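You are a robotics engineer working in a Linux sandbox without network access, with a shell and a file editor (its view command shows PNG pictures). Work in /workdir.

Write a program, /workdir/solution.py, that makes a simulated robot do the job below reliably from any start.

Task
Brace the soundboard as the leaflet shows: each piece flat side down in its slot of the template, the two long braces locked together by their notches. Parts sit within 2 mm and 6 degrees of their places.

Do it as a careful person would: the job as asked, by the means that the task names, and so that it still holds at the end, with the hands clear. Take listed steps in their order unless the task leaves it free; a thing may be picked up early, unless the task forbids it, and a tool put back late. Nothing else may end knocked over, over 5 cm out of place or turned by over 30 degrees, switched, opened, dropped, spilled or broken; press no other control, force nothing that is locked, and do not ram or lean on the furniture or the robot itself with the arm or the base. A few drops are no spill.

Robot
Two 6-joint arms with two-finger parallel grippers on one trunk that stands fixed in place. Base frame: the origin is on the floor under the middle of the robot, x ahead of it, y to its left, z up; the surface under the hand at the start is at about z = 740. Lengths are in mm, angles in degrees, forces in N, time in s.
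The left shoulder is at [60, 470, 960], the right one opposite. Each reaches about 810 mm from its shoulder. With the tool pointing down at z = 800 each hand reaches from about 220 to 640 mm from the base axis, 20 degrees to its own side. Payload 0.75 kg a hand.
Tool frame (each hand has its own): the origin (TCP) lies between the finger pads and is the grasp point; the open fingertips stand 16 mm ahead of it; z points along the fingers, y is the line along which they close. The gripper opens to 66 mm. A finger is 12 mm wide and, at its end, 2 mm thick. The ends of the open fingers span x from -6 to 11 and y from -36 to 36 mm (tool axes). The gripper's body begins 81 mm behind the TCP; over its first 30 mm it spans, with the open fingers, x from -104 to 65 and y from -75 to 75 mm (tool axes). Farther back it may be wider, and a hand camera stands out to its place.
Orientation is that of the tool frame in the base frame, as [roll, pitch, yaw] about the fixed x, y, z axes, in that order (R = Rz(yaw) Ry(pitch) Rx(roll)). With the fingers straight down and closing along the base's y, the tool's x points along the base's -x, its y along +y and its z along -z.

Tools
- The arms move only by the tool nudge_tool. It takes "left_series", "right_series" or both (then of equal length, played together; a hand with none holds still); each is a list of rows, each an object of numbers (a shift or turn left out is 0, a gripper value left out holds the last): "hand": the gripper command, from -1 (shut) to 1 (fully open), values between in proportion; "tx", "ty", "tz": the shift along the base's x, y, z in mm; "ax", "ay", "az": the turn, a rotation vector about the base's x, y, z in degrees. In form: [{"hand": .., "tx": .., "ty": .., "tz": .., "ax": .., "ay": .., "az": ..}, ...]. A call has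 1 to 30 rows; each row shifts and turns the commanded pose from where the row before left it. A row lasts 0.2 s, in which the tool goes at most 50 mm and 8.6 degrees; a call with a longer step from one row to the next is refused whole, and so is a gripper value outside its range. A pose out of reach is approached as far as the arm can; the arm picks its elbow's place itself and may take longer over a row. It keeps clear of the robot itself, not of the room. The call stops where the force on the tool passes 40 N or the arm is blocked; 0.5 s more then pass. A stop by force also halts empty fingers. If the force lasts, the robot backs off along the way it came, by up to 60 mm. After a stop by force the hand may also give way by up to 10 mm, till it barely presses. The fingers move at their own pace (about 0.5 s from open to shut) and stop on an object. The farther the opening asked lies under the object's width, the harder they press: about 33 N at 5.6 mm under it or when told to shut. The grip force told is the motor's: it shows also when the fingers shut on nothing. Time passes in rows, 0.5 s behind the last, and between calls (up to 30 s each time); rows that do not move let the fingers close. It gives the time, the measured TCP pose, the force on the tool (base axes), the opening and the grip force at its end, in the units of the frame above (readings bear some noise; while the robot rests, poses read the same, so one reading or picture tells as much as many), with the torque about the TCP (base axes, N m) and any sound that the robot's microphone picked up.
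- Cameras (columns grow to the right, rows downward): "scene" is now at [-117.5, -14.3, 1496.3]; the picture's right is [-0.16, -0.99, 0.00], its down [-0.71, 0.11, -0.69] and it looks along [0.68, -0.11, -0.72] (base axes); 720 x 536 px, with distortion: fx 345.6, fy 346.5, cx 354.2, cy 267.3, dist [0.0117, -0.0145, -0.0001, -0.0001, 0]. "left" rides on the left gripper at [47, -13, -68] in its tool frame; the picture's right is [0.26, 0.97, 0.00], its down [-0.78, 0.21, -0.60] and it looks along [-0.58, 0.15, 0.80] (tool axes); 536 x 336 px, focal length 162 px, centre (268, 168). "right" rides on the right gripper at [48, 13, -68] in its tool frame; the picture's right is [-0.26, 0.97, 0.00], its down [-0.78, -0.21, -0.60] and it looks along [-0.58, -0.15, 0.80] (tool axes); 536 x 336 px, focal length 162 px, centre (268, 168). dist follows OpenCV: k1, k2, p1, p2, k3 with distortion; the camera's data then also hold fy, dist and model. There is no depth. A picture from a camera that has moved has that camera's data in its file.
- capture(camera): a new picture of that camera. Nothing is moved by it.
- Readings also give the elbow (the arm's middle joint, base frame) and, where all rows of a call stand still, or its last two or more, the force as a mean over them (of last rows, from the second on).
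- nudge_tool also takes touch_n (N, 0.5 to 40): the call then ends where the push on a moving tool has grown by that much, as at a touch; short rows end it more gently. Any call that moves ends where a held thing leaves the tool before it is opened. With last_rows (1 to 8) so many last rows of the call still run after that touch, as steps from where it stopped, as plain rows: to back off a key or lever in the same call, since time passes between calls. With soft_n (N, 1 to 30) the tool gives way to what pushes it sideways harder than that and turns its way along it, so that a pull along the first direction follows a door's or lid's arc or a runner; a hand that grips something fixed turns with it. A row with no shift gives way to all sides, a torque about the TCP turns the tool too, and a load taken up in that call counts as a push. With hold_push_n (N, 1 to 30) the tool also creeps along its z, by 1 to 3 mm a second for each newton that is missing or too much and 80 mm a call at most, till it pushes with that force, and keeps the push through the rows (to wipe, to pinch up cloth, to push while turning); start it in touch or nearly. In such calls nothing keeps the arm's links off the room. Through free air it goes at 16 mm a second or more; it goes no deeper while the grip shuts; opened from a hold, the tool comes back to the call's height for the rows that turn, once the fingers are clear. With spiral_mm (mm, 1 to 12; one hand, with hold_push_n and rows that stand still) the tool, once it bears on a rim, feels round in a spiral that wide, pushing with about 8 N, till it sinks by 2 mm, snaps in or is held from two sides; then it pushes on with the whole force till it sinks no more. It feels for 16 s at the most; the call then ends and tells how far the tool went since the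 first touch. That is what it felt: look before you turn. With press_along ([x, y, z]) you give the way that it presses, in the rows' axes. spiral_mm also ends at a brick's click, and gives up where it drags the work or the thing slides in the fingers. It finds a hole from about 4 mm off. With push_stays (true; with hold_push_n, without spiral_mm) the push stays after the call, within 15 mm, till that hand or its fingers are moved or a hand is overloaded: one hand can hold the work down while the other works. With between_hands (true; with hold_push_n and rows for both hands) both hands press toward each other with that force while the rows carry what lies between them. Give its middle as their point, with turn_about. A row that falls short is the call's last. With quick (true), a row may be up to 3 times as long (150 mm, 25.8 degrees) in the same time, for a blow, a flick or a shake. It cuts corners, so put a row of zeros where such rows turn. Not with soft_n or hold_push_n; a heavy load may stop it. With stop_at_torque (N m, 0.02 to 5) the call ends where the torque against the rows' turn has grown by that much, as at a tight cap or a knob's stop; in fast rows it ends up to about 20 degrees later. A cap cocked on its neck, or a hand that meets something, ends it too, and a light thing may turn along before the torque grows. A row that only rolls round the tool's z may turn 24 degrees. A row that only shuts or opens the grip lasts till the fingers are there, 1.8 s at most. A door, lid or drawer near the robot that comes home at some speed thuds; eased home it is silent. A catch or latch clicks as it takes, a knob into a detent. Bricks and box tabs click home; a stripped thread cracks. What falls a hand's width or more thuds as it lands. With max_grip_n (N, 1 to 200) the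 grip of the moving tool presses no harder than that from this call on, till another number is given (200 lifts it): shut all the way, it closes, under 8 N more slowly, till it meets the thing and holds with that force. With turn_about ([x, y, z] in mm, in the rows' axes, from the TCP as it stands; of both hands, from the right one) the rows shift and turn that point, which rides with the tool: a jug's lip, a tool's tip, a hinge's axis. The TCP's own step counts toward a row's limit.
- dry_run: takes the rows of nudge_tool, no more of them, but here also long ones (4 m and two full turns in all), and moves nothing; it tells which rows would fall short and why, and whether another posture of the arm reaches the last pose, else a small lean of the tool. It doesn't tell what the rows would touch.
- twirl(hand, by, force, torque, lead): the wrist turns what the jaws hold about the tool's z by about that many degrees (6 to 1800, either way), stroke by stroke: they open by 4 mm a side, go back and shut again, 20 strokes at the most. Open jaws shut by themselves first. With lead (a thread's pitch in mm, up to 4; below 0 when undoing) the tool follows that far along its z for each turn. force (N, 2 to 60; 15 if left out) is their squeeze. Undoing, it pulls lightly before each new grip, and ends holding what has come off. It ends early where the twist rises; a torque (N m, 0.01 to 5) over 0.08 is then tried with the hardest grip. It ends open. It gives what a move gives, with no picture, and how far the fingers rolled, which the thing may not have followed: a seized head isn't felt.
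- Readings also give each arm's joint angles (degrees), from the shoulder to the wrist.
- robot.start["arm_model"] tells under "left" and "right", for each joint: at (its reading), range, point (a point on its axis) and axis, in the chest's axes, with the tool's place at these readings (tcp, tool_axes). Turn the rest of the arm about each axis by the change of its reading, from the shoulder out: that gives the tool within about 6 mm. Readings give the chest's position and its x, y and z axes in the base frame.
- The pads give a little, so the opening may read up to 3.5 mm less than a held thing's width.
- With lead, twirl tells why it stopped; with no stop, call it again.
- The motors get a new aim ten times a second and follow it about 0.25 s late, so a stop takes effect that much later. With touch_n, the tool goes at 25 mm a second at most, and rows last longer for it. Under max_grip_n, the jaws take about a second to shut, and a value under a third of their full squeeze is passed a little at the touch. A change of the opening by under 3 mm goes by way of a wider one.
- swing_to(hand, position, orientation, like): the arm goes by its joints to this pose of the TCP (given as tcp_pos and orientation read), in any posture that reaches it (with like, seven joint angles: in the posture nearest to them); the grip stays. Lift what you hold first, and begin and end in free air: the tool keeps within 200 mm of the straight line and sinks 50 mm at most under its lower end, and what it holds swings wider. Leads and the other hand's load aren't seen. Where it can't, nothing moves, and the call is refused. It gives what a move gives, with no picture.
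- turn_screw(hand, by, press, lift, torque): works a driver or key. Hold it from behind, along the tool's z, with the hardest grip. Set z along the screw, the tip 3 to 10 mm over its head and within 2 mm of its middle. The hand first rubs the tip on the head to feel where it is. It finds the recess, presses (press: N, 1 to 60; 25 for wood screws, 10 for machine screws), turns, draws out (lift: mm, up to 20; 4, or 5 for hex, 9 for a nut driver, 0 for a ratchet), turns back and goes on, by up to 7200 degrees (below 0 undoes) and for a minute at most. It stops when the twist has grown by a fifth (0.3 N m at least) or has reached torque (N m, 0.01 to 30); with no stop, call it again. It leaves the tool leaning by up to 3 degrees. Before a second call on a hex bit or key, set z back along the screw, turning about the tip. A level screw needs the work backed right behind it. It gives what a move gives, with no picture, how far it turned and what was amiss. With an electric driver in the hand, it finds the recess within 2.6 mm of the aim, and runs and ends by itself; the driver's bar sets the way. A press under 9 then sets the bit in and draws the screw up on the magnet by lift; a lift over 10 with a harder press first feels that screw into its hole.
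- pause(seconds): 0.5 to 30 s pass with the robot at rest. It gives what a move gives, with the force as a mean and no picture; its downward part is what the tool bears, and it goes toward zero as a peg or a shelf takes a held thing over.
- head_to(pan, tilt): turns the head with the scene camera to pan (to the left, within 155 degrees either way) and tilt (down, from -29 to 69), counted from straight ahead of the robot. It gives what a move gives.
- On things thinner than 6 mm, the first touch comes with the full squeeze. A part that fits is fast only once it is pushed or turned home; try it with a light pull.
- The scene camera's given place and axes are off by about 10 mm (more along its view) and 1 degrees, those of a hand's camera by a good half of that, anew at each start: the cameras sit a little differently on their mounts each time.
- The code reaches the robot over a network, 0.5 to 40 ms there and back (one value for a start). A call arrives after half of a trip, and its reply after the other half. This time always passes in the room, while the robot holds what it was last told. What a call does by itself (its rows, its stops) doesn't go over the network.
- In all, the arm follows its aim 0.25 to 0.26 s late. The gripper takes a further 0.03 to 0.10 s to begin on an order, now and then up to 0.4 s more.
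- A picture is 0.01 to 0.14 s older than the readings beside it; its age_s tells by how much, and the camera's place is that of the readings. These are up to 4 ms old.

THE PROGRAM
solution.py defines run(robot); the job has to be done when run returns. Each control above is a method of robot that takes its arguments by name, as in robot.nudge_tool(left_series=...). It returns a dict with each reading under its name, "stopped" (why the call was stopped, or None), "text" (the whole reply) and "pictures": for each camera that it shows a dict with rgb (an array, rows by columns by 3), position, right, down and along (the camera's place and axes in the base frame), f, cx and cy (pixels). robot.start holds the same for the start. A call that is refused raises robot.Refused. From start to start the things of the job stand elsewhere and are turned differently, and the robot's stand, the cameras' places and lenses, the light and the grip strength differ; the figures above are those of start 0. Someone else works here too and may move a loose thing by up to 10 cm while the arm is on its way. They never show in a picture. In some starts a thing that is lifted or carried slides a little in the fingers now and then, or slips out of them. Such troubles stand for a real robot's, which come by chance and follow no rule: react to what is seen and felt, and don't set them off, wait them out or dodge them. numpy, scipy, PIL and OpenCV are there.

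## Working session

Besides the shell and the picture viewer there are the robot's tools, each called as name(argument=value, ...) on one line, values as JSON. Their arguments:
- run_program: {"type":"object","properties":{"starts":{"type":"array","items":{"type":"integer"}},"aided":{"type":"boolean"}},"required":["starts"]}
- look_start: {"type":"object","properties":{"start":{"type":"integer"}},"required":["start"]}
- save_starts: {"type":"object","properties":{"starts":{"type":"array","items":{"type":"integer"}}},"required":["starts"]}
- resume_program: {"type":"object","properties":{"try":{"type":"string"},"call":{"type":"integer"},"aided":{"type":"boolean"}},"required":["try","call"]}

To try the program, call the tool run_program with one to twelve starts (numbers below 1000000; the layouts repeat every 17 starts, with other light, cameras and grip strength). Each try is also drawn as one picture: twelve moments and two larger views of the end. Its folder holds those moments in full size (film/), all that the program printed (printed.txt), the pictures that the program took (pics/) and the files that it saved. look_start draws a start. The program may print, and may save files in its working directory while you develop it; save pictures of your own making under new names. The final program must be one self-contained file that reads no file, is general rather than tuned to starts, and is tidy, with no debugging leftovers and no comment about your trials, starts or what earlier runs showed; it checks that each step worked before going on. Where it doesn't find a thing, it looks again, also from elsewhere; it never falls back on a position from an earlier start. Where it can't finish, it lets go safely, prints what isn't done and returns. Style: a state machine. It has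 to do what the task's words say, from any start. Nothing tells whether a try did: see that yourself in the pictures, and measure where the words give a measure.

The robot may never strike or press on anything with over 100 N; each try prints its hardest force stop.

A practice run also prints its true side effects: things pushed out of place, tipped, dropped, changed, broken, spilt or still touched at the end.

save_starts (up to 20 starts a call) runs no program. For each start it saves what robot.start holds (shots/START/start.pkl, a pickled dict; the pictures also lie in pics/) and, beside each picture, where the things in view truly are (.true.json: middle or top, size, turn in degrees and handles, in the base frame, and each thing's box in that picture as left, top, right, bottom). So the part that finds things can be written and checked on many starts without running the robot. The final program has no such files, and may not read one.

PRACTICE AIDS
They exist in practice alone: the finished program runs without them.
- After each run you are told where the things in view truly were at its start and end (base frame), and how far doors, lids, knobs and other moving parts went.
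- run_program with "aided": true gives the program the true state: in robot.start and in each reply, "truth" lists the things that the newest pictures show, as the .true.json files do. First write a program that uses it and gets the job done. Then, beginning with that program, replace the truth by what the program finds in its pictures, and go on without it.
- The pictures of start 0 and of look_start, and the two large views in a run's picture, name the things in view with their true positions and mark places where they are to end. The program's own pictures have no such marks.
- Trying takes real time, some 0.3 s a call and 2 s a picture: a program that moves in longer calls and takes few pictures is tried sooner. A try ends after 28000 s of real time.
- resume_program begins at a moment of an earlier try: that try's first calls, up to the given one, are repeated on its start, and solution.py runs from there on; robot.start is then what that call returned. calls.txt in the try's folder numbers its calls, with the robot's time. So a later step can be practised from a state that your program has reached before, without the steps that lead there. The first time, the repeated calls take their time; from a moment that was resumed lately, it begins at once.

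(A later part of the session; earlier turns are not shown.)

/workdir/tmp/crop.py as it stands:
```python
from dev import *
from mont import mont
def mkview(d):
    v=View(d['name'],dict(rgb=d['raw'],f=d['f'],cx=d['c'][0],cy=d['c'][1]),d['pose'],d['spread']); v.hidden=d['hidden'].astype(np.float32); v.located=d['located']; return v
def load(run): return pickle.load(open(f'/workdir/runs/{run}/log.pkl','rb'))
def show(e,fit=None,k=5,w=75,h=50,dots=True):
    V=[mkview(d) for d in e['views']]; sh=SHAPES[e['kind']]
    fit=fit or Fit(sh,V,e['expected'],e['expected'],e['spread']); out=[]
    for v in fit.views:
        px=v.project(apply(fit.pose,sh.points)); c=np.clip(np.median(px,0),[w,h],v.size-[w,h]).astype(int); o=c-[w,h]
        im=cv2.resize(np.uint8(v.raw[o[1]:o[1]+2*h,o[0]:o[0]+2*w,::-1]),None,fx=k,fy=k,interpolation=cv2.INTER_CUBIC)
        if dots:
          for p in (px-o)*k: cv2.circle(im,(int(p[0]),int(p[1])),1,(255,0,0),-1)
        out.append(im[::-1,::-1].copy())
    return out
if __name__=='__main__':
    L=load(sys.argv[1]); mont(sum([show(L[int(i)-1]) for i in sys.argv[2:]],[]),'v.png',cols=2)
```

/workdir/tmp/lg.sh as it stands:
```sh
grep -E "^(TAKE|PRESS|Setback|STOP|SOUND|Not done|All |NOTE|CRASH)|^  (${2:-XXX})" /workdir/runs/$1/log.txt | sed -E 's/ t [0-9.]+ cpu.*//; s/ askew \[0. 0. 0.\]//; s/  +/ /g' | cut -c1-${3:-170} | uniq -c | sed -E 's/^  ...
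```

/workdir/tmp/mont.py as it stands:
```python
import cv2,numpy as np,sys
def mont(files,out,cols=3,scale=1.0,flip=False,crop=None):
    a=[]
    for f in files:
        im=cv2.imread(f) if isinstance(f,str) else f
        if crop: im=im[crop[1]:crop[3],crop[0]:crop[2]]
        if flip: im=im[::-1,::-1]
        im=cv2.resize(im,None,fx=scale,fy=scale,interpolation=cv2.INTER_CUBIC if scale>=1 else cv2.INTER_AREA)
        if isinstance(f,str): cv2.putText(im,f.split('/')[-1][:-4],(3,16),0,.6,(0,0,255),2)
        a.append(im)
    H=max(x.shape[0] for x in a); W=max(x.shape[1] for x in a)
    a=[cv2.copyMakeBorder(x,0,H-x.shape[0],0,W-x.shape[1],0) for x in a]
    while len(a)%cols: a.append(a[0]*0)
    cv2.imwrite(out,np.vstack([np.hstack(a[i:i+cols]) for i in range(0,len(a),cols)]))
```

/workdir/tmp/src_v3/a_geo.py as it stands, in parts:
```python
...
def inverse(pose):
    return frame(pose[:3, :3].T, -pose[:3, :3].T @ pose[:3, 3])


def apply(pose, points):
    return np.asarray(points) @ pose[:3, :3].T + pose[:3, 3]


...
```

run_program(starts=[36,39,40,41,43,44,45,46,47,48,49,50])

```text
start 36: the program ran to its end; ended at 3288 s after 1160 calls; force stops 0; side effects: none; picture: runs/018_start36/film.png
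truly, at the start (base frame, mm): notched long brace middle [490.0, 172.0, 748.0], turned 2.0 degrees; lapped long brace middle [486.0, 221.0, 748.0], turned 5.0 degrees; thick cross bar middle [420.0, -615.0, 748.0], turned 164.0 degrees; long tone bar middle [495.0, 273.0, 746.0], turned 2.0 degrees; short tone bar middle [419.0, 396.0, 746.0], turned 91.0 degrees; finger brace middle [509.0, -369.0, 745.0], turned -10.0 degrees; finger brace middle [519.0, -423.0, 745.0], turned -106.0 degrees; finger brace middle [771.0, -408.0, 745.0], turned -67.0 degrees; bridge plate middle [438.0, -409.0, 748.0], turned -81.0 degrees; flat neck brace middle [412.0, -504.0, 757.0], turned 24.0 degrees; ribbed rest middle [399.0, -476.0, 747.0], turned -66.0 degrees
truly, at the end (base frame, mm): notched long brace middle [481.0, -96.0, 763.0], turned -45.0 degrees; lapped long brace middle [519.0, -96.0, 763.0], turned -135.0 degrees; thick cross bar middle [420.0, -615.0, 748.0], turned 164.0 degrees; long tone bar middle [488.0, 19.0, 761.0], turned -16.0 degrees; short tone bar middle [518.0, 62.0, 761.0], turned -16.0 degrees; finger brace middle [440.0, -104.0, 760.0], turned 45.0 degrees; finger brace middle [553.0, -209.0, 760.0], turned -91.0 degrees; finger brace middle [771.0, -408.0, 745.0], turned -67.0 degrees; finger brace middle [560.0, -104.0, 760.0], turned 135.0 degrees; bridge plate middle [500.0, -40.0, 757.0], turned 180.0 degrees; flat neck brace middle [412.0, -504.0, 757.0], turned 24.0 degrees; ribbed rest middle [399.0, -476.0, 747.0], turned -66.0 degrees; silver pickup middle [378.0, 718.0, 751.0], turned -90.0 degrees; wide pickup ring middle [490.0, 718.0, 743.0], turned -90.0 degrees
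Not done: near upper finger brace, flat neck brace, thick cross bar
cpu 314 wall 3722

start 39: the program ran to its end; ended at 1322 s after 617 calls; force stops 0; side effects: none; picture: runs/018_start39/film.png
truly, at the start (base frame, mm): notched long brace middle [538.0, 194.0, 748.0], turned -4.0 degrees; lapped long brace middle [490.0, 228.0, 748.0], turned 0.0 degrees; thick cross bar middle [392.0, -363.0, 748.0], turned -173.0 degrees; long tone bar middle [532.0, 262.0, 746.0], turned -4.0 degrees; short tone bar middle [699.0, 346.0, 746.0], turned -76.0 degrees; finger brace middle [703.0, -408.0, 745.0], turned 131.0 degrees; finger brace middle [574.0, -389.0, 745.0], turned 18.0 degrees; finger brace middle [614.0, -463.0, 745.0], turned -41.0 degrees; finger brace middle [608.0, -508.0, 745.0], turned -159.0 degrees; bridge plate middle [403.0, -433.0, 756.0], turned 155.0 degrees; flat neck brace middle [423.0, -498.0, 757.0], turned 8.0 degrees; ribbed rest middle [419.0, -468.0, 747.0], turned -82.0 degrees
truly, at the end (base frame, mm): notched long brace middle [481.0, -96.0, 763.0], turned -45.0 degrees; lapped long brace middle [519.0, -96.0, 763.0], turned -135.0 degrees; thick cross bar middle [499.0, -243.0, 763.0], turned -180.0 degrees; long tone bar middle [487.0, 19.0, 761.0], turned -16.0 degrees; short tone bar middle [517.0, 62.0, 761.0], turned -16.0 degrees; finger brace middle [447.0, -207.0, 760.0], turned -90.0 degrees; finger brace middle [441.0, -104.0, 760.0], turned 45.0 degrees; finger brace middle [559.0, -105.0, 760.0], turned -45.0 degrees; finger brace middle [553.0, -207.0, 760.0], turned -90.0 degrees; bridge plate middle [501.0, -40.0, 757.0], turned 180.0 degrees; flat neck brace middle [500.0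, -272.0, 758.0], turned 0.0 degrees; ribbed rest middle [419.0, -468.0, 747.0], turned -82.0 degrees; silver pickup middle [378.0, 718.0, 751.0], turned -90.0 degrees
All pieces are in their slots.
cpu 134 wall 1652

start 40: the program ran to its end; ended at 1458 s after 639 calls; force stops 0; side effects: none; picture: runs/018_start40/film.png
truly, at the start (base frame, mm): notched long brace middle [523.0, 285.0, 748.0], turned 1.0 degrees; lapped long brace middle [524.0, 330.0, 748.0], turned 0.0 degrees; thick cross bar middle [382.0, -467.0, 748.0], turned 87.0 degrees; long tone bar middle [520.0, 372.0, 746.0], turned 1.0 degrees; short tone bar middle [542.0, 450.0, 746.0], turned -51.0 degrees; finger brace middle [689.0, -294.0, 745.0], turned 125.0 degrees; finger brace middle [569.0, -278.0, 745.0], turned -14.0 degrees; finger brace middle [624.0, -366.0, 745.0], turned 164.0 degrees; finger brace middle [628.0, -489.0, 745.0], turned 74.0 degrees; bridge plate middle [537.0, -356.0, 752.0], turned 36.0 degrees; flat neck brace middle [492.0, -434.0, 757.0], turned 9.0 degrees; ribbed rest middle [487.0, -404.0, 747.0], turned -81.0 degrees
truly, at the end (base frame, mm): notched long brace middle [531.0, 3.0, 763.0], turned -45.0 degrees; lapped long brace middle [568.0, 3.0, 763.0], turned -135.0 degrees; thick cross bar middle [551.0, -143.0, 763.0], turned 180.0 degrees; long tone bar middle [538.0, 119.0, 761.0], turned -16.0 degrees; short tone bar middle [568.0, 162.0, 761.0], turned -16.0 degrees; finger brace middle [497.0, -107.0, 760.0], turned -90.0 degrees; finger brace middle [609.0, -5.0, 760.0], turned 135.0 degrees; finger brace middle [491.0, -4.0, 760.0], turned -135.0 degrees; finger brace middle [603.0, -107.0, 760.0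], turned 90.0 degrees; bridge plate middle [550.0, 60.0, 757.0], turned 0.0 degrees; flat neck brace middle [550.0, -172.0, 758.0], turned 0.0 degrees; ribbed rest middle [487.0, -404.0, 747.0], turned -81.0 degrees
All pieces are in their slots.
cpu 136 wall 1761

start 41: the program ran to its end; ended at 1220 s after 543 calls; force stops 0; side effects: none; picture: runs/018_start41/film.png
truly, at the start (base frame, mm): notched long brace middle [473.0, 201.0, 748.0], turned -1.0 degrees; lapped long brace middle [440.0, 228.0, 748.0], turned 0.0 degrees; thick cross bar middle [391.0, -399.0, 748.0], turned -29.0 degrees; long tone bar middle [442.0, 266.0, 746.0], turned 6.0 degrees; short tone bar middle [394.0, 322.0, 746.0], turned -12.0 degrees; finger brace middle [542.0, -357.0, 745.0], turned -25.0 degrees; finger brace middle [574.0, -433.0, 745.0], turned 17.0 degrees; finger brace middle [480.0, -517.0, 745.0], turned 175.0 degrees; finger brace middle [376.0, -599.0, 745.0], turned -158.0 degrees; bridge plate middle [320.0, -417.0, 753.0], turned -104.0 degrees; flat neck brace middle [335.0, -502.0, 757.0], turned -28.0 degrees; ribbed rest middle [350.0, -475.0, 747.0], turned -118.0 degrees
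truly, at the end (base frame, mm): notched long brace middle [431.0, -96.0, 763.0], turned -45.0 degrees; lapped long brace middle [468.0, -96.0, 763.0], turned -135.0 degrees; thick cross bar middle [449.0, -243.0, 763.0], turned 0.0 degrees; long tone bar middle [437.0, 19.0, 761.0], turned -16.0 degrees; short tone bar middle [467.0, 62.0, 761.0], turned -16.0 degrees; finger brace middle [509.0, -105.0, 760.0], turned -45.0 degrees; finger brace middle [503.0, -207.0, 760.0], turned 90.0 degrees; finger brace middle [390.0, -104.0, 760.0], turned -135.0 degrees; finger brace middle [397.0, -209.0, 760.0], turned -90.0 degrees; bridge plate middle [450.0, -40.0, 757.0], turned -180.0 degrees; flat neck brace middle [450.0, -272.0, 758.0], turned 0.0 degrees; ribbed rest middle [351.0, -475.0, 747.0], turned -119.0 degrees; silver pickup middle [328.0, 718.0, 751.0], turned -90.0 degrees; wide pickup ring middle [440.0, 718.0, 743.0], turned -90.0 degrees; slim white pickup middle [328.0, 790.0, 751.0], turned -90.0 degrees
All pieces are in their slots.
cpu 133 wall 1567

start 43: the program ran to its end; ended at 1529 s after 686 calls; force stops 0; side effects: none; picture: runs/018_start43/film.png
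truly, at the start (base frame, mm): notched long brace middle [493.0, 232.0, 748.0], turned -3.0 degrees; lapped long brace middle [486.0, 271.0, 748.0], turned 0.0 degrees; thick cross bar middle [399.0, -320.0, 748.0], turned -9.0 degrees; long tone bar middle [420.0, 317.0, 746.0], turned 167.0 degrees; short tone bar middle [625.0, 397.0, 746.0], turned 39.0 degrees; finger brace middle [629.0, -320.0, 745.0], turned -132.0 degrees; finger brace middle [576.0, -367.0, 745.0], turned 41.0 degrees; finger brace middle [514.0, -444.0, 745.0], turned -11.0 degrees; finger brace middle [653.0, -403.0, 745.0], turned -37.0 degrees; bridge plate middle [449.0, -366.0, 754.0], turned -128.0 degrees; flat neck brace middle [381.0, -436.0, 757.0], turned -9.0 degrees; ribbed rest middle [386.0, -405.0, 747.0], turned -99.0 degrees
truly, at the end (base frame, mm): notched long brace middle [483.0, -44.0, 762.0], turned -45.0 degrees; lapped long brace middle [518.0, -47.0, 765.0], turned -135.0 degrees; thick cross bar middle [399.0, -320.0, 748.0], turned -9.0 degrees; long tone bar middle [420.0, 317.0, 746.0], turned 167.0 degrees; short tone bar middle [625.0, 397.0, 746.0], turned 39.0 degrees; finger brace middle [629.0, -320.0, 745.0], turned -132.0 degrees; finger brace middle [576.0, -367.0, 745.0], turned 41.0 degrees; finger brace middle [514.0, -444.0, 745.0], turned -11.0 degrees; finger brace middle [653.0, -403.0, 745.0], turned -37.0 degrees; bridge plate middle [500.0, 10.0, 757.0], turned -180.0 degrees; flat neck brace middle [381.0, -436.0, 757.0], turned -9.0 degrees; ribbed rest middle [386.0, -405.0, 747.0], turned -99.0 degrees; silver pickup middle [378.0, 768.0, 751.0], turned -90.0 degrees
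Not done: lapped long brace, long tone bar, short tone bar, far lower finger brace, near lower finger brace, far upper finger brace, near upper finger brace, flat neck brace, thick cross bar
cpu 124 wall 1817

start 44: the program ran to its end; ended at 1845 s after 750 calls; force stops 0; side effects: none; picture: runs/018_start44/film.png
truly, at the start (base frame, mm): notched long brace middle [490.0, 174.0, 748.0], turned 2.0 degrees; lapped long brace middle [527.0, 231.0, 748.0], turned 3.0 degrees; thick cross bar middle [563.0, -606.0, 748.0], turned -4.0 degrees; long tone bar middle [466.0, 269.0, 746.0], turned 0.0 degrees; short tone bar middle [522.0, 345.0, 746.0], turned -155.0 degrees; finger brace middle [654.0, -378.0, 745.0], turned -149.0 degrees; finger brace middle [546.0, -447.0, 745.0], turned -35.0 degrees; finger brace middle [542.0, -386.0, 745.0], turned -47.0 degrees; finger brace middle [616.0, -538.0, 745.0], turned 49.0 degrees; bridge plate middle [409.0, -372.0, 753.0], turned -34.0 degrees; flat neck brace middle [401.0, -460.0, 757.0], turned -30.0 degrees; ribbed rest middle [417.0, -433.0, 747.0], turned -120.0 degrees
truly, at the end (base frame, mm): notched long brace middle [481.0, -96.0, 763.0], turned -45.0 degrees; lapped long brace middle [518.0, -97.0, 763.0], turned -135.0 degrees; thick cross bar middle [501.0, -243.0, 763.0], turned 0.0 degrees; long tone bar middle [488.0, 19.0, 761.0], turned -16.0 degrees; short tone bar middle [518.0, 62.0, 761.0], turned 164.0 degrees; finger brace middle [553.0, -207.0, 760.0], turned -90.0 degrees; finger brace middle [447.0, -207.0, 760.0], turned 90.0 degrees; finger brace middle [559.0, -105.0, 760.0], turned -45.0 degrees; finger brace middle [442.0, -104.0, 760.0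], turned 45.0 degrees; bridge plate middle [500.0, -40.0, 757.0], turned 0.0 degrees; flat neck brace middle [500.0, -272.0, 758.0], turned 0.0 degrees; ribbed rest middle [406.0, -474.0, 747.0], turned -113.0 degrees; silver pickup middle [378.0, 718.0, 751.0], turned -90.0 degrees
All pieces are in their slots.
cpu 209 wall 2238

start 45: the program ran to its end; ended at 1498 s after 687 calls; force stops 0; side effects: none; picture: runs/018_start45/film.png
truly, at the start (base frame, mm): notched long brace middle [530.0, 184.0, 748.0], turned -3.0 degrees; lapped long brace middle [546.0, 224.0, 748.0], turned 3.0 degrees; thick cross bar middle [517.0, -380.0, 748.0], turned 6.0 degrees; long tone bar middle [556.0, 261.0, 746.0], turned 1.0 degrees; short tone bar middle [541.0, 383.0, 746.0], turned 45.0 degrees; finger brace middle [687.0, -389.0, 745.0], turned -2.0 degrees; finger brace middle [628.0, -426.0, 745.0], turned 169.0 degrees; finger brace middle [735.0, -463.0, 745.0], turned 45.0 degrees; finger brace middle [653.0, -581.0, 745.0], turned 12.0 degrees; bridge plate middle [551.0, -452.0, 748.0], turned -89.0 degrees; flat neck brace middle [477.0, -519.0, 757.0], turned -8.0 degrees; ribbed rest middle [481.0, -488.0, 747.0], turned -98.0 degrees
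truly, at the end (base frame, mm): notched long brace middle [531.0, -96.0, 763.0], turned -45.0 degrees; lapped long brace middle [568.0, -96.0, 763.0], turned -135.0 degrees; thick cross bar middle [549.0, -243.0, 763.0], turned 0.0 degrees; long tone bar middle [537.0, 19.0, 761.0], turned -16.0 degrees; short tone bar middle [568.0, 62.0, 761.0], turned -16.0 degrees; finger brace middle [491.0, -105.0, 760.0], turned 45.0 degrees; finger brace middle [608.0, -104.0, 760.0], turned 135.0 degrees; finger brace middle [497.0, -209.0, 760.0], turned 90.0 degrees; finger brace middle [603.0, -207.0, 760.0], turned 89.0 degrees; bridge plate middle [550.0, -40.0, 757.0], turned -180.0 degrees; flat neck brace middle [550.0, -272.0, 758.0], turned 0.0 degrees; ribbed rest middle [481.0, -488.0, 747.0], turned -98.0 degrees; silver pickup middle [428.0, 718.0, 751.0], turned -90.0 degrees
All pieces are in their slots.
cpu 158 wall 1891

start 46: the program ran to its end; ended at 1685 s after 719 calls; force stops 0; side effects: none; picture: runs/018_start46/film.png
truly, at the start (base frame, mm): notched long brace middle [504.0, 269.0, 748.0], turned -1.0 degrees; lapped long brace middle [507.0, 320.0, 748.0], turned -3.0 degrees; thick cross bar middle [380.0, -392.0, 748.0], turned -90.0 degrees; long tone bar middle [650.0, 541.0, 746.0], turned 8.0 degrees; short tone bar middle [533.0, 444.0, 746.0], turned 53.0 degrees; finger brace middle [722.0, -285.0, 745.0], turned 121.0 degrees; finger brace middle [664.0, -326.0, 745.0], turned 78.0 degrees; finger brace middle [742.0, -443.0, 745.0], turned -156.0 degrees; finger brace middle [541.0, -459.0, 745.0], turned 30.0 degrees; bridge plate middle [543.0, -315.0, 752.0], turned 41.0 degrees; flat neck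 brace middle [494.0, -378.0, 757.0], turned 2.0 degrees; ribbed rest middle [493.0, -347.0, 747.0], turned -88.0 degrees
truly, at the end (base frame, mm): notched long brace middle [531.0, 4.0, 763.0], turned -45.0 degrees; lapped long brace middle [568.0, 4.0, 763.0], turned -135.0 degrees; thick cross bar middle [551.0, -143.0, 763.0], turned 0.0 degrees; long tone bar middle [538.0, 118.0, 761.0], turned -16.0 degrees; short tone bar middle [568.0, 162.0, 761.0], turned -16.0 degrees; finger brace middle [497.0, -107.0, 760.0], turned -90.0 degrees; finger brace middle [492.0, -4.0, 760.0], turned 45.0 degrees; finger brace middle [603.0, -109.0, 760.0], turned -90.0 degrees; finger brace middle [609.0, -4.0, 760.0], turned -45.0 degrees; bridge plate middle [550.0, 60.0, 757.0], turned 0.0 degrees; flat neck brace middle [549.0, -172.0, 758.0], turned 0.0 degrees; ribbed rest middle [493.0, -347.0, 747.0], turned -88.0 degrees
All pieces are in their slots.
cpu 180 wall 2025

start 47: the program ran to its end; ended at 1230 s after 565 calls; force stops 0; side effects: none; picture: runs/018_start47/film.png
truly, at the start (base frame, mm): notched long brace middle [483.0, 180.0, 748.0], turned -176.0 degrees; lapped long brace middle [465.0, 217.0, 748.0], turned 0.0 degrees; thick cross bar middle [424.0, -371.0, 748.0], turned -9.0 degrees; long tone bar middle [534.0, 262.0, 746.0], turned 11.0 degrees; short tone bar middle [394.0, 412.0, 746.0], turned -87.0 degrees; finger brace middle [723.0, -303.0, 745.0], turned 14.0 degrees; finger brace middle [670.0, -398.0, 745.0], turned -87.0 degrees; finger brace middle [522.0, -473.0, 745.0], turned -171.0 degrees; finger brace middle [605.0, -487.0, 745.0], turned 12.0 degrees; bridge plate middle [538.0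, -402.0, 747.0], turned -19.0 degrees; flat neck brace middle [390.0, -503.0, 757.0], turned 7.0 degrees; ribbed rest middle [386.0, -473.0, 747.0], turned -83.0 degrees
truly, at the end (base frame, mm): notched long brace middle [481.0, -96.0, 763.0], turned -45.0 degrees; lapped long brace middle [518.0, -96.0, 763.0], turned -135.0 degrees; thick cross bar middle [501.0, -243.0, 763.0], turned 0.0 degrees; long tone bar middle [488.0, 19.0, 761.0], turned -16.0 degrees; short tone bar middle [517.0, 62.0, 761.0], turned 164.0 degrees; finger brace middle [447.0, -207.0, 760.0], turned 90.0 degrees; finger brace middle [553.0, -207.0, 760.0], turned -90.0 degrees; finger brace middle [558.0, -104.0, 760.0], turned 135.0 degrees; finger brace middle [441.0, -105.0, 760.0], turned 45.0 degrees; bridge plate middle [500.0, -40.0, 757.0], turned 0.0 degrees; flat neck brace middle [500.0, -273.0, 758.0], turned 0.0 degrees; ribbed rest middle [386.0, -473.0, 747.0], turned -83.0 degrees; silver pickup middle [378.0, 718.0, 751.0], turned -90.0 degrees
All pieces are in their slots.
cpu 121 wall 1546

start 48: the program ran to its end; ended at 1392 s after 654 calls; force stops 0; side effects: none; picture: runs/018_start48/film.png
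truly, at the start (base frame, mm): notched long brace middle [549.0, 243.0, 748.0], turned 4.0 degrees; lapped long brace middle [549.0, 280.0, 748.0], turned -1.0 degrees; thick cross bar middle [469.0, -321.0, 748.0], turned 1.0 degrees; long tone bar middle [538.0, 336.0, 746.0], turned 2.0 degrees; short tone bar middle [548.0, 454.0, 746.0], turned 38.0 degrees; finger brace middle [699.0, -312.0, 745.0], turned 45.0 degrees; finger brace middle [617.0, -340.0, 745.0], turned -8.0 degrees; finger brace middle [677.0, -377.0, 745.0], turned -163.0 degrees; finger brace middle [584.0, -380.0, 745.0], turned 31.0 degrees; bridge plate middle [518.0, -369.0, 753.0], turned 93.0 degrees; flat neck brace middle [471.0, -438.0, 757.0], turned 1.0 degrees; ribbed rest middle [471.0, -407.0, 747.0], turned -89.0 degrees
truly, at the end (base frame, mm): notched long brace middle [531.0, -46.0, 763.0], turned -45.0 degrees; lapped long brace middle [569.0, -46.0, 763.0], turned -135.0 degrees; thick cross bar middle [551.0, -193.0, 763.0], turned 0.0 degrees; long tone bar middle [538.0, 69.0, 761.0], turned -16.0 degrees; short tone bar middle [568.0, 112.0, 761.0], turned -16.0 degrees; finger brace middle [497.0, -157.0, 760.0], turned 90.0 degrees; finger brace middle [608.0, -54.0, 760.0], turned -45.0 degrees; finger brace middle [491.0, -55.0, 760.0], turned -135.0 degrees; finger brace middle [603.0, -158.0, 760.0], turned 90.0 degrees; bridge plate middle [551.0, 10.0, 757.0], turned 180.0 degrees; flat neck brace middle [550.0, -222.0, 758.0], turned 0.0 degrees; ribbed rest middle [471.0, -407.0, 747.0], turned -89.0 degrees
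All pieces are in their slots.
cpu 129 wall 1718

start 49: the program ran to its end; ended at 2399 s after 938 calls; force stops 0; side effects: none; picture: runs/018_start49/film.png
truly, at the start (base frame, mm): notched long brace middle [603.0, 242.0, 748.0], turned -2.0 degrees; lapped long brace middle [506.0, 292.0, 748.0], turned 1.0 degrees; thick cross bar middle [465.0, -311.0, 748.0], turned 0.0 degrees; long tone bar middle [597.0, 320.0, 746.0], turned -2.0 degrees; short tone bar middle [545.0, 468.0, 746.0], turned 165.0 degrees; finger brace middle [685.0, -379.0, 745.0], turned -107.0 degrees; finger brace middle [679.0, -331.0, 745.0], turned -2.0 degrees; finger brace middle [622.0, -425.0, 745.0], turned -73.0 degrees; finger brace middle [607.0, -502.0, 745.0], turned 13.0 degrees; bridge plate middle [563.0, -363.0, 742.0], turned 104.0 degrees; flat neck brace middle [482.0, -427.0, 757.0], turned 8.0 degrees; ribbed rest middle [478.0, -397.0, 747.0], turned -82.0 degrees
truly, at the end (base frame, mm): notched long brace middle [532.0, -46.0, 763.0], turned -45.0 degrees; lapped long brace middle [569.0, -46.0, 763.0], turned -135.0 degrees; thick cross bar middle [465.0, -311.0, 748.0], turned 0.0 degrees; long tone bar middle [538.0, 69.0, 761.0], turned -16.0 degrees; short tone bar middle [568.0, 111.0, 761.0], turned 164.0 degrees; finger brace middle [685.0, -379.0, 745.0], turned -107.0 degrees; finger brace middle [679.0, -331.0, 745.0], turned -2.0 degrees; finger brace middle [610.0, -53.0, 760.0], turned 135.0 degrees; finger brace middle [607.0, -502.0, 745.0], turned 13.0 degrees; bridge plate middle [550.0, 10.0, 757.0], turned 0.0 degrees; flat neck brace middle [483.0, -428.0, 757.0], turned 7.0 degrees; ribbed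 rest middle [479.0, -398.0, 747.0], turned -83.0 degrees
Not done: far lower finger brace, near lower finger brace, far upper finger brace, near upper finger brace, flat neck brace, thick cross bar
cpu 238 wall 2914

start 50: the program ran to its end; ended at 1135 s after 528 calls; force stops 0; side effects: none; picture: runs/018_start50/film.png
truly, at the start (base frame, mm): notched long brace middle [491.0, 186.0, 748.0], turned 0.0 degrees; lapped long brace middle [517.0, 233.0, 748.0], turned 3.0 degrees; thick cross bar middle [407.0, -367.0, 748.0], turned 0.0 degrees; long tone bar middle [466.0, 380.0, 746.0], turned 165.0 degrees; short tone bar middle [581.0, 281.0, 746.0], turned 3.0 degrees; finger brace middle [558.0, -375.0, 745.0], turned 171.0 degrees; finger brace middle [582.0, -483.0, 745.0], turned -23.0 degrees; finger brace middle [625.0, -417.0, 745.0], turned 14.0 degrees; finger brace middle [628.0, -488.0, 745.0], turned -107.0 degrees; bridge plate middle [453.0, -415.0, 756.0], turned 137.0 degrees; flat neck brace middle [425.0, -485.0, 757.0], turned 0.0 degrees; silver pickup middle [378.0, 718.0, 751.0], turned -90.0 degrees; wide pickup ring middle [490.0, 718.0, 743.0], turned -90.0 degrees; ribbed rest middle [425.0, -454.0, 747.0], turned -90.0 degrees; slim white pickup middle [378.0, 790.0, 751.0], turned -90.0 degrees; slim pickup ring middle [490.0, 790.0, 743.0], turned -90.0 degrees
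truly, at the end (base frame, mm): notched long brace middle [481.0, -96.0, 763.0], turned -45.0 degrees; lapped long brace middle [518.0, -96.0, 763.0], turned -135.0 degrees; thick cross bar middle [499.0, -243.0, 763.0], turned 0.0 degrees; long tone bar middle [488.0, 18.0, 761.0], turned 164.0 degrees; short tone bar middle [518.0, 62.0, 761.0], turned -16.0 degrees; finger brace middle [441.0, -104.0, 760.0], turned -135.0 degrees; finger brace middle [558.0, -104.0, 760.0], turned -45.0 degrees; finger brace middle [553.0, -207.0, 760.0], turned 90.0 degrees; finger brace middle [447.0, -207.0, 760.0], turned -90.0 degrees; bridge plate middle [500.0, -40.0, 757.0], turned -180.0 degrees; flat neck brace middle [500.0, -272.0, 758.0], turned 0.0 degrees; ribbed rest middle [425.0, -454.0, 747.0], turned -90.0 degrees; silver pickup middle [378.0, 718.0, 751.0], turned -90.0 degrees
All pieces are in their slots.
cpu 120 wall 1478
```

```bash
cd /workdir && cp -r src tmp/src_v4; for s in 39 40 41 44 45 46 47 48 50; do echo == $s; grep -E "^(Setback|PRESS|STOP|SOUND)" runs/018_start$s/log.txt | cut -c1-110 | sed -E 's/  +/ /g'; done
```

```text
== 39
Setback: the long tone bar didn't go in
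Setback: the finger brace isn't where it should be
Setback: the fingers missed the finger brace
Setback: something keeps the fingers off the finger brace
== 40
Setback: the lapped long brace isn't seated
PRESS lapped long brace right [26. 0. 16.] [-1.1 -0.49 1.52 -0.69 0.7 -0.05] call 235
== 41
Setback: the short tone bar isn't where it should be
== 44
Setback: the bridge plate isn't where it should be
Setback: the fingers missed the bridge plate
Setback: the finger brace didn't go in
Setback: the finger brace didn't go in
Setback: the finger brace isn't where it should be
Setback: the finger brace isn't where it should be
Setback: the flat neck brace isn't where it should be
== 45
Setback: the bridge plate isn't seated
Setback: no hand can bring the bridge plate to its slot
Setback: the finger brace didn't go in
Setback: the finger brace didn't go in
Setback: the finger brace didn't go in
== 46
Setback: the bridge plate isn't where it should be
Setback: something keeps the fingers off the bridge plate
Setback: the bridge plate isn't where it should be
Setback: the finger brace didn't go in
== 47
== 48
Setback: the finger brace didn't go in
Setback: the flat neck brace isn't seated
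PRESS flat neck brace right [2.44 0. 6. ] [-3.47 -1.93 2.63 -0.06 -0.1 -0.67] call 515
Setback: the flat neck brace isn't seated
PRESS flat neck brace right [-24. 0. 6.] [-2.56 -1.58 2.76 -8.61 1.17 -0.36] call 534
Setback: the flat neck brace isn't seated
== 50
Setback: the long tone bar isn't where it should be
```

```bash
cd /workdir && awk '/^TAKE lapped/{p=1} p' runs/018_start43/log.txt | grep -E "^(TAKE|PRESS|Setback|STOP|SOUND|  (hover|landed|slid|flat|seen|touch|drawn|CHECK|grasp))" | sed -E 's/  +/ /g; s/ t [0-9.]+ cpu.*//' | cut -c1-150 | head -70
```

```text
TAKE lapped long brace [516.1 261. 740.4] yaw -1 tilt 0 left along 0 heading 0 pitch 0 open 21 askew [0. 0. 0.] -> [337. 8. 740.] lean 0 call 291
 grasp [ 0.13 0.22 0.56 -0.15 0.26 -0.13] F [ 0.6 -0.8 -3.3] open 21.3 call 298
TAKE lapped long brace [334.9 9. 740.2] yaw -91 tilt 0 right along 0 heading 180 pitch 10 open 21 askew [0. 0. 0.] -> lapped long brace lean 0 call 31
 grasp [ 0.1 0.2 -0.75 -0.15 0.07 -0.27] F [-3. -5.3 -0.9] open 20.9 call 323
 hover [-0.11 0.96 19.69 7.85 0.18 -0.14] F [12. 11.8 -2.4] open 6.6 call 334
 landed [-0.9 1.03 4.79 8.05 0.39 -0.17] F [-4.9 -4.7 6.3] open 6.6 call 335
 slid 3.5 [-0.4 -1.21 4.72 8.06 0.19 -0.16] F [-4.2 -8.8 7.5] open 6.6 call 338
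 flat [-0.89 -1.21 3.01 -0.02 0.03 0.27] F [ 2.9 2.5 14.6] open 6.6 call 339
 CHECK lapped long brace side 1.4 [0.05 0.07 6.04 6.06] blur 0.58 share 0.95 2 [ 1.32 -0.24 3.06 0.14 -1.17 0.05]
 CHECK lapped long brace side 1.2 [-0.11 -0.07 6.29 6.32] blur 0.38 share 0.95 3 [ 1.19 -0.29 3.11 0.22 -1.26 -0.02]
 CHECK lapped long brace side 1.1 [-0.17 -0.03 6.18 6.32] blur 0.37 share 0.91 4 [ 1.07 -0.58 3.08 -1.06 -1.25 -0.07]
Setback: the lapped long brace isn't seated
PRESS lapped long brace right [26. 0. 16.] [ 1.07 -0.58 3.08 -1.06 -1.25 -0.07] call 351
 touch [ 0.8 -0.15 1.53 0.11 -0.07 -0.15] F [2.7 3.4 5.8] open 0.0 call 356
 slid 1.5 [-0.74 -0.52 2.35 0.07 -0.47 -0.35] F [2.4 2.6 6.9] open 0.0 call 357
 drawn [-0.52 -0.52 2.81 0.06 -0.37 -0.35] F [-4. -2.4 9.2] open 0.0 call 358
 CHECK lapped long brace side 0.7 [-0.98 -0.69 0.35 0.64] blur 2.23 share 1.00 2 [-0.37 -0.08 -0.17 -2.08 -0.27 0.24]
 CHECK lapped long brace side 1.4 [0.08 0.24 3.74 3.9 ] blur 0.42 share 0.96 3 [ 1.33 -0.17 1.99 -1.15 -0.72 0.21]
 CHECK lapped long brace side 1.3 [-0.14 -0. 4.14 4.27] blur 0.27 share 0.97 4 [ 1.31 -0.14 2.07 -0.96 -0.84 0.12]
Setback: the lapped long brace isn't seated
PRESS lapped long brace right [26. 0. 16.] [ 1.31 -0.14 2.07 -0.96 -0.84 0.12] call 368
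 touch [ 1.54 -0.33 1.21 0.01 0.16 -0.2 ] F [-2.8 -1.5 4.7] open 0.0 call 376
 slid 2.5 [-0.55 -0.25 2.04 0.02 -0.44 -0.21] F [3.2 1.9 5.3] open 0.0 call 378
 drawn [-0.36 -0.26 2.31 0.1 -0.44 -0.3 ] F [ 6.3 5.5 10.1] open 0.0 call 379
 CHECK lapped long brace side 0.6 [-0.97 -0.91 -0.69 -0.63] blur 2.25 share 1.00 2 [ 0.37 -0.2 -0.8 -2.03 0.01 0.17]
 CHECK lapped long brace side 1.3 [-0.23 -0.15 2.56 2.64] blur 0.41 share 0.95 3 [ 1.25 -0.11 1.21 -0.57 -0.55 0.14]
 CHECK lapped long brace side 1.3 [-0.2 -0.14 2.91 2.97] blur 0.26 share 0.96 4 [ 1.26 -0.15 1.39 -0.41 -0.61 0.09]
Setback: the lapped long brace isn't seated
TAKE lapped long brace [542.7 -58.8 756.4] yaw -136 tilt 1 right along 0 heading 180 pitch 20 open 21 askew [0. 0. 0.] -> lapped long brace lean 0 cal
 grasp [ 0.52 -0.57 -0.05 0.06 0.01 -0.08] F [0.4 0.1 2.4] open 20.9 call 397
 hover [ 0.16 0.5 19.12 7.77 -0.07 0.03] F [ 7.3 9.8 -2.7] open 6.6 call 405
 landed [ 1.37 2.26 2.26 8.06 -0.06 -0.16] F [-4.2 -5. 7.5] open 6.6 call 406
 slid 3.5 [ 1.3 0.05 2.02 8.36 -0.25 -0.17] F [-1.3 -7.6 7.4] open 6.6 call 409
 flat [-0.66 0.28 0.64 0.02 -0.01 0.16] F [-2.4 -0.4 9.5] open 6.6 call 410
 CHECK lapped long brace side 0.7 [-0.4 -0.3 2.96 3.05] blur 0.65 share 0.94 2 [ 0.68 0.15 1.33 0.67 -0.66 0.11]
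 CHECK lapped long brace side 0.7 [-0.5 -0.45 3.37 3.42] blur 0.42 share 0.96 3 [ 0.65 -0.02 1.46 0.36 -0.76 0. ]
 CHECK lapped long brace side 0.6 [-0.39 -0.37 3.35 3.38] blur 0.29 share 0.95 4 [ 0.57 -0.12 1.49 -0.18 -0.73 -0.05]
Setback: the lapped long brace isn't seated
PRESS lapped long brace right [26. 0. 16.] [ 0.57 -0.12 1.49 -0.18 -0.73 -0.05] call 422
 touch [-0.78 0.08 0.85 0.22 -0.13 0.13] F [-4.6 -5.2 3.3] open 0.3 call 428
 drawn [-0.47 -0.01 1.41 0.22 -0.13 0.13] F [-2.8 -3. 10. ] open 0.3 call 429
 CHECK lapped long brace side 0.9 [-0.69 -0.49 -0.48 -0.28] blur 2.22 share 1.00 2 [-0.03 -0.09 -0.48 -1.54 0.04 0.33]
 CHECK lapped long brace side 0.8 [-0.02 0.08 2.87 2.98] blur 0.41 share 0.95 3 [ 0.82 -0.16 1.48 -0.73 -0.57 0.26]
 CHECK lapped long brace side 0.9 [-0.15 -0.07 3.16 3.24] blur 0.27 share 0.95 4 [ 0.83 -0.15 1.55 -0.58 -0.65 0.21]
Setback: the lapped long brace isn't seated
PRESS lapped long brace right [26. 0. 16.] [ 0.83 -0.15 1.55 -0.58 -0.65 0.21] call 439
 touch [1.78 0.07 1.27 0.02 0.04 0.04] F [-3.2 -2.7 5.3] open 0.0 call 448
 slid 3.5 [ 0.44 0.94 1.13 -0.12 -0.16 0.33] F [-2. -2. 5.1] open 0.0 call 451
 drawn [ 0.86 0.98 1.45 -0.01 -0.06 0.33] F [-1.7 -1.6 8.7] open 0.0 call 452
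 CHECK lapped long brace side 1.0 [-0.99 -0.81 -0.53 -0.34] blur 2.22 share 1.00 2 [-0.01 -0.23 -0.67 -1.3 0.09 0.31]
 CHECK lapped long brace side 0.9 [0.05 0.11 2.73 2.78] blur 0.41 share 0.95 3 [ 0.87 -0.3 1.42 -0.37 -0.53 0.24]
 CHECK lapped long brace side 0.9 [-0.08 -0.02 3.13 3.2 ] blur 0.27 share 0.96 4 [ 0.91 -0.37 1.56 -0.46 -0.63 0.16]
Setback: the lapped long brace isn't seated
TAKE lapped long brace [542.8 -58.4 756.6] yaw -136 tilt 1 right along 0 heading 180 pitch 20 open 21 askew [0. 0. 0.] -> lapped long brace lean 0 cal
 grasp [-0.53 -0.11 -0.43 0. -0.18 0.08] F [-4.4 -4.2 0. ] open 20.9 call 469
 hover [ 0.69 1.23 19.35 8.09 0.17 0.08] F [ 8.3 9.2 -3.3] open 6.8 call 478
 landed [-0.72 1.72 5.65 8.09 0.35 -0.33] F [-3. -3.2 5. ] open 6.8 call 479
 slid 6.0 [-1.61 0.26 5.04 8. 0.45 -0.3 ] F [ 4.1 -6.2 5.8] open 6.8 call 484
 flat [-1.22 -0.52 3.42 -0.11 0.3 0.13] F [-3.8 -2.9 11.1] open 6.8 call 485
 CHECK lapped long brace side 1.5 [2.45 2.58 6.07 6.19] blur 0.60 share 0.99 2 [-1.08 -0.94 4.32 0.89 -0.71 0.24]
 CHECK lapped long brace side 1.6 [2.44 2.54 6.23 6.33] blur 0.38 share 0.98 3 [-1. -1.06 4.39 0.69 -0.74 0.2 ]
 CHECK lapped long brace side 1.6 [2.62 2.7 6.13 6.21] blur 0.29 share 0.94 4 [-1.07 -1.26 4.42 -0.57 -0.69 0.13]
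Setback: the lapped long brace isn't seated
PRESS lapped long brace right [26. 0. 16.] [-1.07 -1.26 4.42 -0.57 -0.69 0.13] call 497
 touch [ 1.83 -0.54 0.51 0.08 0.41 0.11] F [-6.7 -7. 6.7] open 0.1 call 503
 slid 1.5 [ 4.02 -1.66 0.19 -0.07 1.01 -0.08] F [-2.6 -0.2 5.4] open 0.1 call 504
 drawn [ 4.07 -1.66 0.47 -0.07 1.11 -0.08] F [-3.7 -2.9 10.8] open 0.1 call 505
 CHECK lapped long brace side 0.7 [-0.62 -0.43 2.98 3.17] blur 2.23 share 0.99 2 [-0.4 -0.3 1.27 -1.39 -0.71 0.14]
 CHECK lapped long brace side 0.3 [-0.38 -0.26 7.88 7.99] blur 0.46 share 0.98 3 [ 0.2 -0.12 3.81 0.85 -1.62 0.1 ]
 CHECK lapped long brace side 0.6 [-0.32 -0.3 7.92 7.94] blur 0.31 share 0.97 4 [ 0.23 -0.34 3.81 0.14 -1.62 0.09]
```

```bash
cd /workdir && awk '/^TAKE lapped/{exit} {print}' runs/018_start43/log.txt | grep -E "^(TAKE|PRESS|Setback|STOP|SOUND|  (hover|landed|slid|flat|seen|touch|drawn|CHECK))" | sed -E 's/  +/ /g; s/ t [0-9.]+ cpu.*//' | cut -c1-150 | tail -32; grep -B1 "CHECK lapped" runs/018_start43/log.txt | grep fit | cut -c1-10 | head -8 | tr '\n' ' '; cat tmp/c2.py
```

```text
 slid 1.5 [ 2.45 6.68 -2.13 0.28 9.31 0.1 ] F [-7.1 7.3 0.8] open 30.4 call 145
 flat [ 6.19 3.33 2.43 0.08 -0.76 0.53] F [ 2.3 -3.4 10.2] open 30.4 call 146
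 CHECK bridge plate side 7.2 [2.72 2.74 2.83 2.85] blur 0.26 share 1.00 2 [ 7.03 3.17 2.79 -0.19 -0.02 0.59]
 CHECK bridge plate side 7.2 [2.74 2.78 2.79 2.83] blur 0.18 share 1.00 3 [ 7.03 3.18 2.79 0.07 -0.03 0.6 ]
 CHECK bridge plate side 7.2 [2.74 2.76 2.78 2.8 ] blur 0.16 share 1.00 4 [ 7.05 3.17 2.77 0.07 -0.01 0.6 ]
Setback: the bridge plate isn't seated
TAKE bridge plate [533.5 2. 757.8] yaw -1 tilt 0 left along -30 heading 0 pitch 20 open 45 askew [0. 0. 0.] -> bridge plate lean 0 call 158
 hover [-3.97 -1.14 14.15 -3.63 9.78 -0.19] F [-2.8 4.5 0.3] open 30.7 call 180
 landed [-6.99 0.26 -0.05 -3.03 10.39 -0.28] F [-8.3 9.2 1. ] open 30.7 call 181
 slid 2.5 [-8.77 0.85 -3.2 -2.74 10.8 -0.82] F [ 6.1 -11.1 1. ] open 30.7 call 183
 slid 1.5 [ 2.65 7.42 -3.78 0.37 9.45 -0.02] F [ 6. -7.9 4.3] open 30.9 call 185
 flat [ 5.57 4.81 2.52 0.15 -0.52 0.1 ] F [-3.6 5.1 4.2] open 30.9 call 186
 CHECK bridge plate side 9.6 [2.77 2.8 2.81 2.84] blur 0.27 share 1.00 2 [ 9.51 4.81 2.81 -0.07 -0.02 0.16]
 CHECK bridge plate side 9.6 [2.73 2.78 2.79 2.84] blur 0.18 share 1.00 3 [ 9.54 4.82 2.79 0.09 -0.04 0.17]
 CHECK bridge plate side 9.6 [2.74 2.77 2.77 2.8 ] blur 0.16 share 1.00 4 [ 9.57 4.79 2.77 0.06 -0.02 0.18]
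Setback: the bridge plate isn't seated
TAKE bridge plate [536.1 3.5 757.8] yaw -1 tilt 0 left along -30 heading 0 pitch 20 open 45 askew [0. 0. 0.] -> bridge plate lean 0 call 198
 hover [-3.33 -1.7 14.06 -3.83 9.47 -0.3 ] F [-8.3 9.1 1.4] open 30.5 call 217
 landed [-3.66 -2.15 6.22 -3.82 9.68 -0.41] F [-6.6 9.4 2.2] open 30.5 call 218
 slid 3.5 [-4.06 0.42 4.07 -3.17 9.99 -0.75] F [-4.7 1.5 1.7] open 30.5 call 221
 slid 6.0 [-0.01 -0.24 -0.82 -0.1 8.98 -0.75] F [-1.3 -7.7 0.1] open 30.8 call 227
 flat [ 0.56 -0.54 -0.26 0.02 -0.57 -0.1 ] F [-0.2 -5.2 11.1] open 30.8 call 228
 CHECK bridge plate side 0.6 [-0.28 -0.24 -0.14 -0.11] blur 0.24 share 1.00 2 [ 0.5 0.55 -0.19 -0.06 -0.09 -0.02]
 CHECK bridge plate side 0.6 [-0.39 -0.39 -0.27 -0.27] blur 0.17 share 1.00 6 [ 0.54 0.57 -0.33 -0. -0.08 -0.06]
TAKE notched long brace [523.9 221.8 740.3] yaw -4 tilt 0 left along -20 heading 0 pitch 20 open 21 askew [0. 0. 0.] -> notched long brace lean 0 call
 hover [ -2.42 -1.85 8.53 -11.56 0.54 -0.22] F [-7.6 8.6 1.9] open 6.9 call 270
 landed [ -2.47 -0.92 1.91 -11.38 0.63 -0.07] F [-5.3 6.3 6. ] open 6.9 call 271
 slid 2.5 [ -2.29 0.46 0.89 -11.45 0.44 -0.13] F [ 3.5 -6.5 7.4] open 6.9 call 273
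 slid 3.5 [ 0.38 1.11 -0.46 -11.32 -0.05 -0.16] F [-5.1 4.9 5. ] open 6.9 call 276
 flat [ 0.51 1.4 -1.15 0.38 0.03 0.09] F [ 2.1 -1.5 11.9] open 6.9 call 277
 seen [ 0.8 0.39 -0.62 0.31 0.12 0.22] F [ 2.1 -1.5 11.9] open 6.9 call 279
 CHECK notched long brace side 0.7 [-0.81 -0.68 -0.17 -0.04] blur 0.49 share 1.00 2 [ 0.66 -0.26 -0.42 -0.9 -0.13 0.02]
  fit050 l   fit051 l   fit052 l   fit054 l   fit055 l   fit056 l   fit058 l   fit059 l import sys,cv2,numpy as np
from mont import mont
# usage: c2.py RUN:n RUN:n ... -> stack the fit pictures
ims=[]
for a in sys.argv[1:]:
    r,n=a.split(':'); im=cv2.imread(f'../runs/{r}/fit{int(n):03d}.jpg')
    ims+= [cv2.resize(im[:,i:i+660],(440,280),interpolation=cv2.INTER_AREA) for i in range(0,im.shape[1],660)][-3:]
    while len(ims)%3: ims.append(np.zeros((280,440,3),np.uint8))
mont(ims,'v.png',cols=3)
```

```bash
cd /workdir/tmp && cat off.py | head -50; python - <<'EOF'
from off import *
L=load('018_start43')
ims=[]
for n in (52,56,60):
    e=L[n-1]
    for v in e['views'][-2:]:
        pic=dict(rgb=v['raw'],f=v['f'],cx=v['c'][0],cy=v['c'][1])
        p=apply(inverse(v['pose']),apply(e['T'],[0,0,8.])); px=(p[:2]/p[2]*v['f']+v['c']).astype(int)
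        px=np.clip(px,[45,30],[536-45,336-30])
        ims.append(cv2.resize(v['raw'][px[1]-30:px[1]+30,px[0]-45:px[0]+45,::-1],None,fx=5,fy=5,interpolation=cv2.INTER_CUBIC))
from mont import mont
mont(ims,'v.png',cols=3)
EOF
```

```text
from crop import *
from PIL import Image
def pic(f):
    d=json.load(open(f.replace('.png','.json'))); d['rgb']=np.array(Image.open(f).convert('RGB')); return d
class R: pass
def rebuild(run,n,scene=1):
    s=int(run.split('start')[1]); r=R(); r.start=pickle.load(open(f'../shots/{s%17}/start.pkl','rb')); rig=Rig(r)
    e=load(run)[n-1]; fs=sorted(glob.glob(f'../runs/{run}/pics/*_scene.png')); p=pic(fs[scene])
    v=View('scene',p,given_pose(p),None); rig.template=T=Template.search(v); v.balance(T.gains(v)); rig.scene=v; rig.first_scene=v; rig.ground=Ground(T,v,v)
    rig.pieces=[Piece(k,p) for k,p in e['others']]
    piece=Piece(e['kind'],e['expected']); rig.pieces.append(piece)
    return rig,piece,e
```

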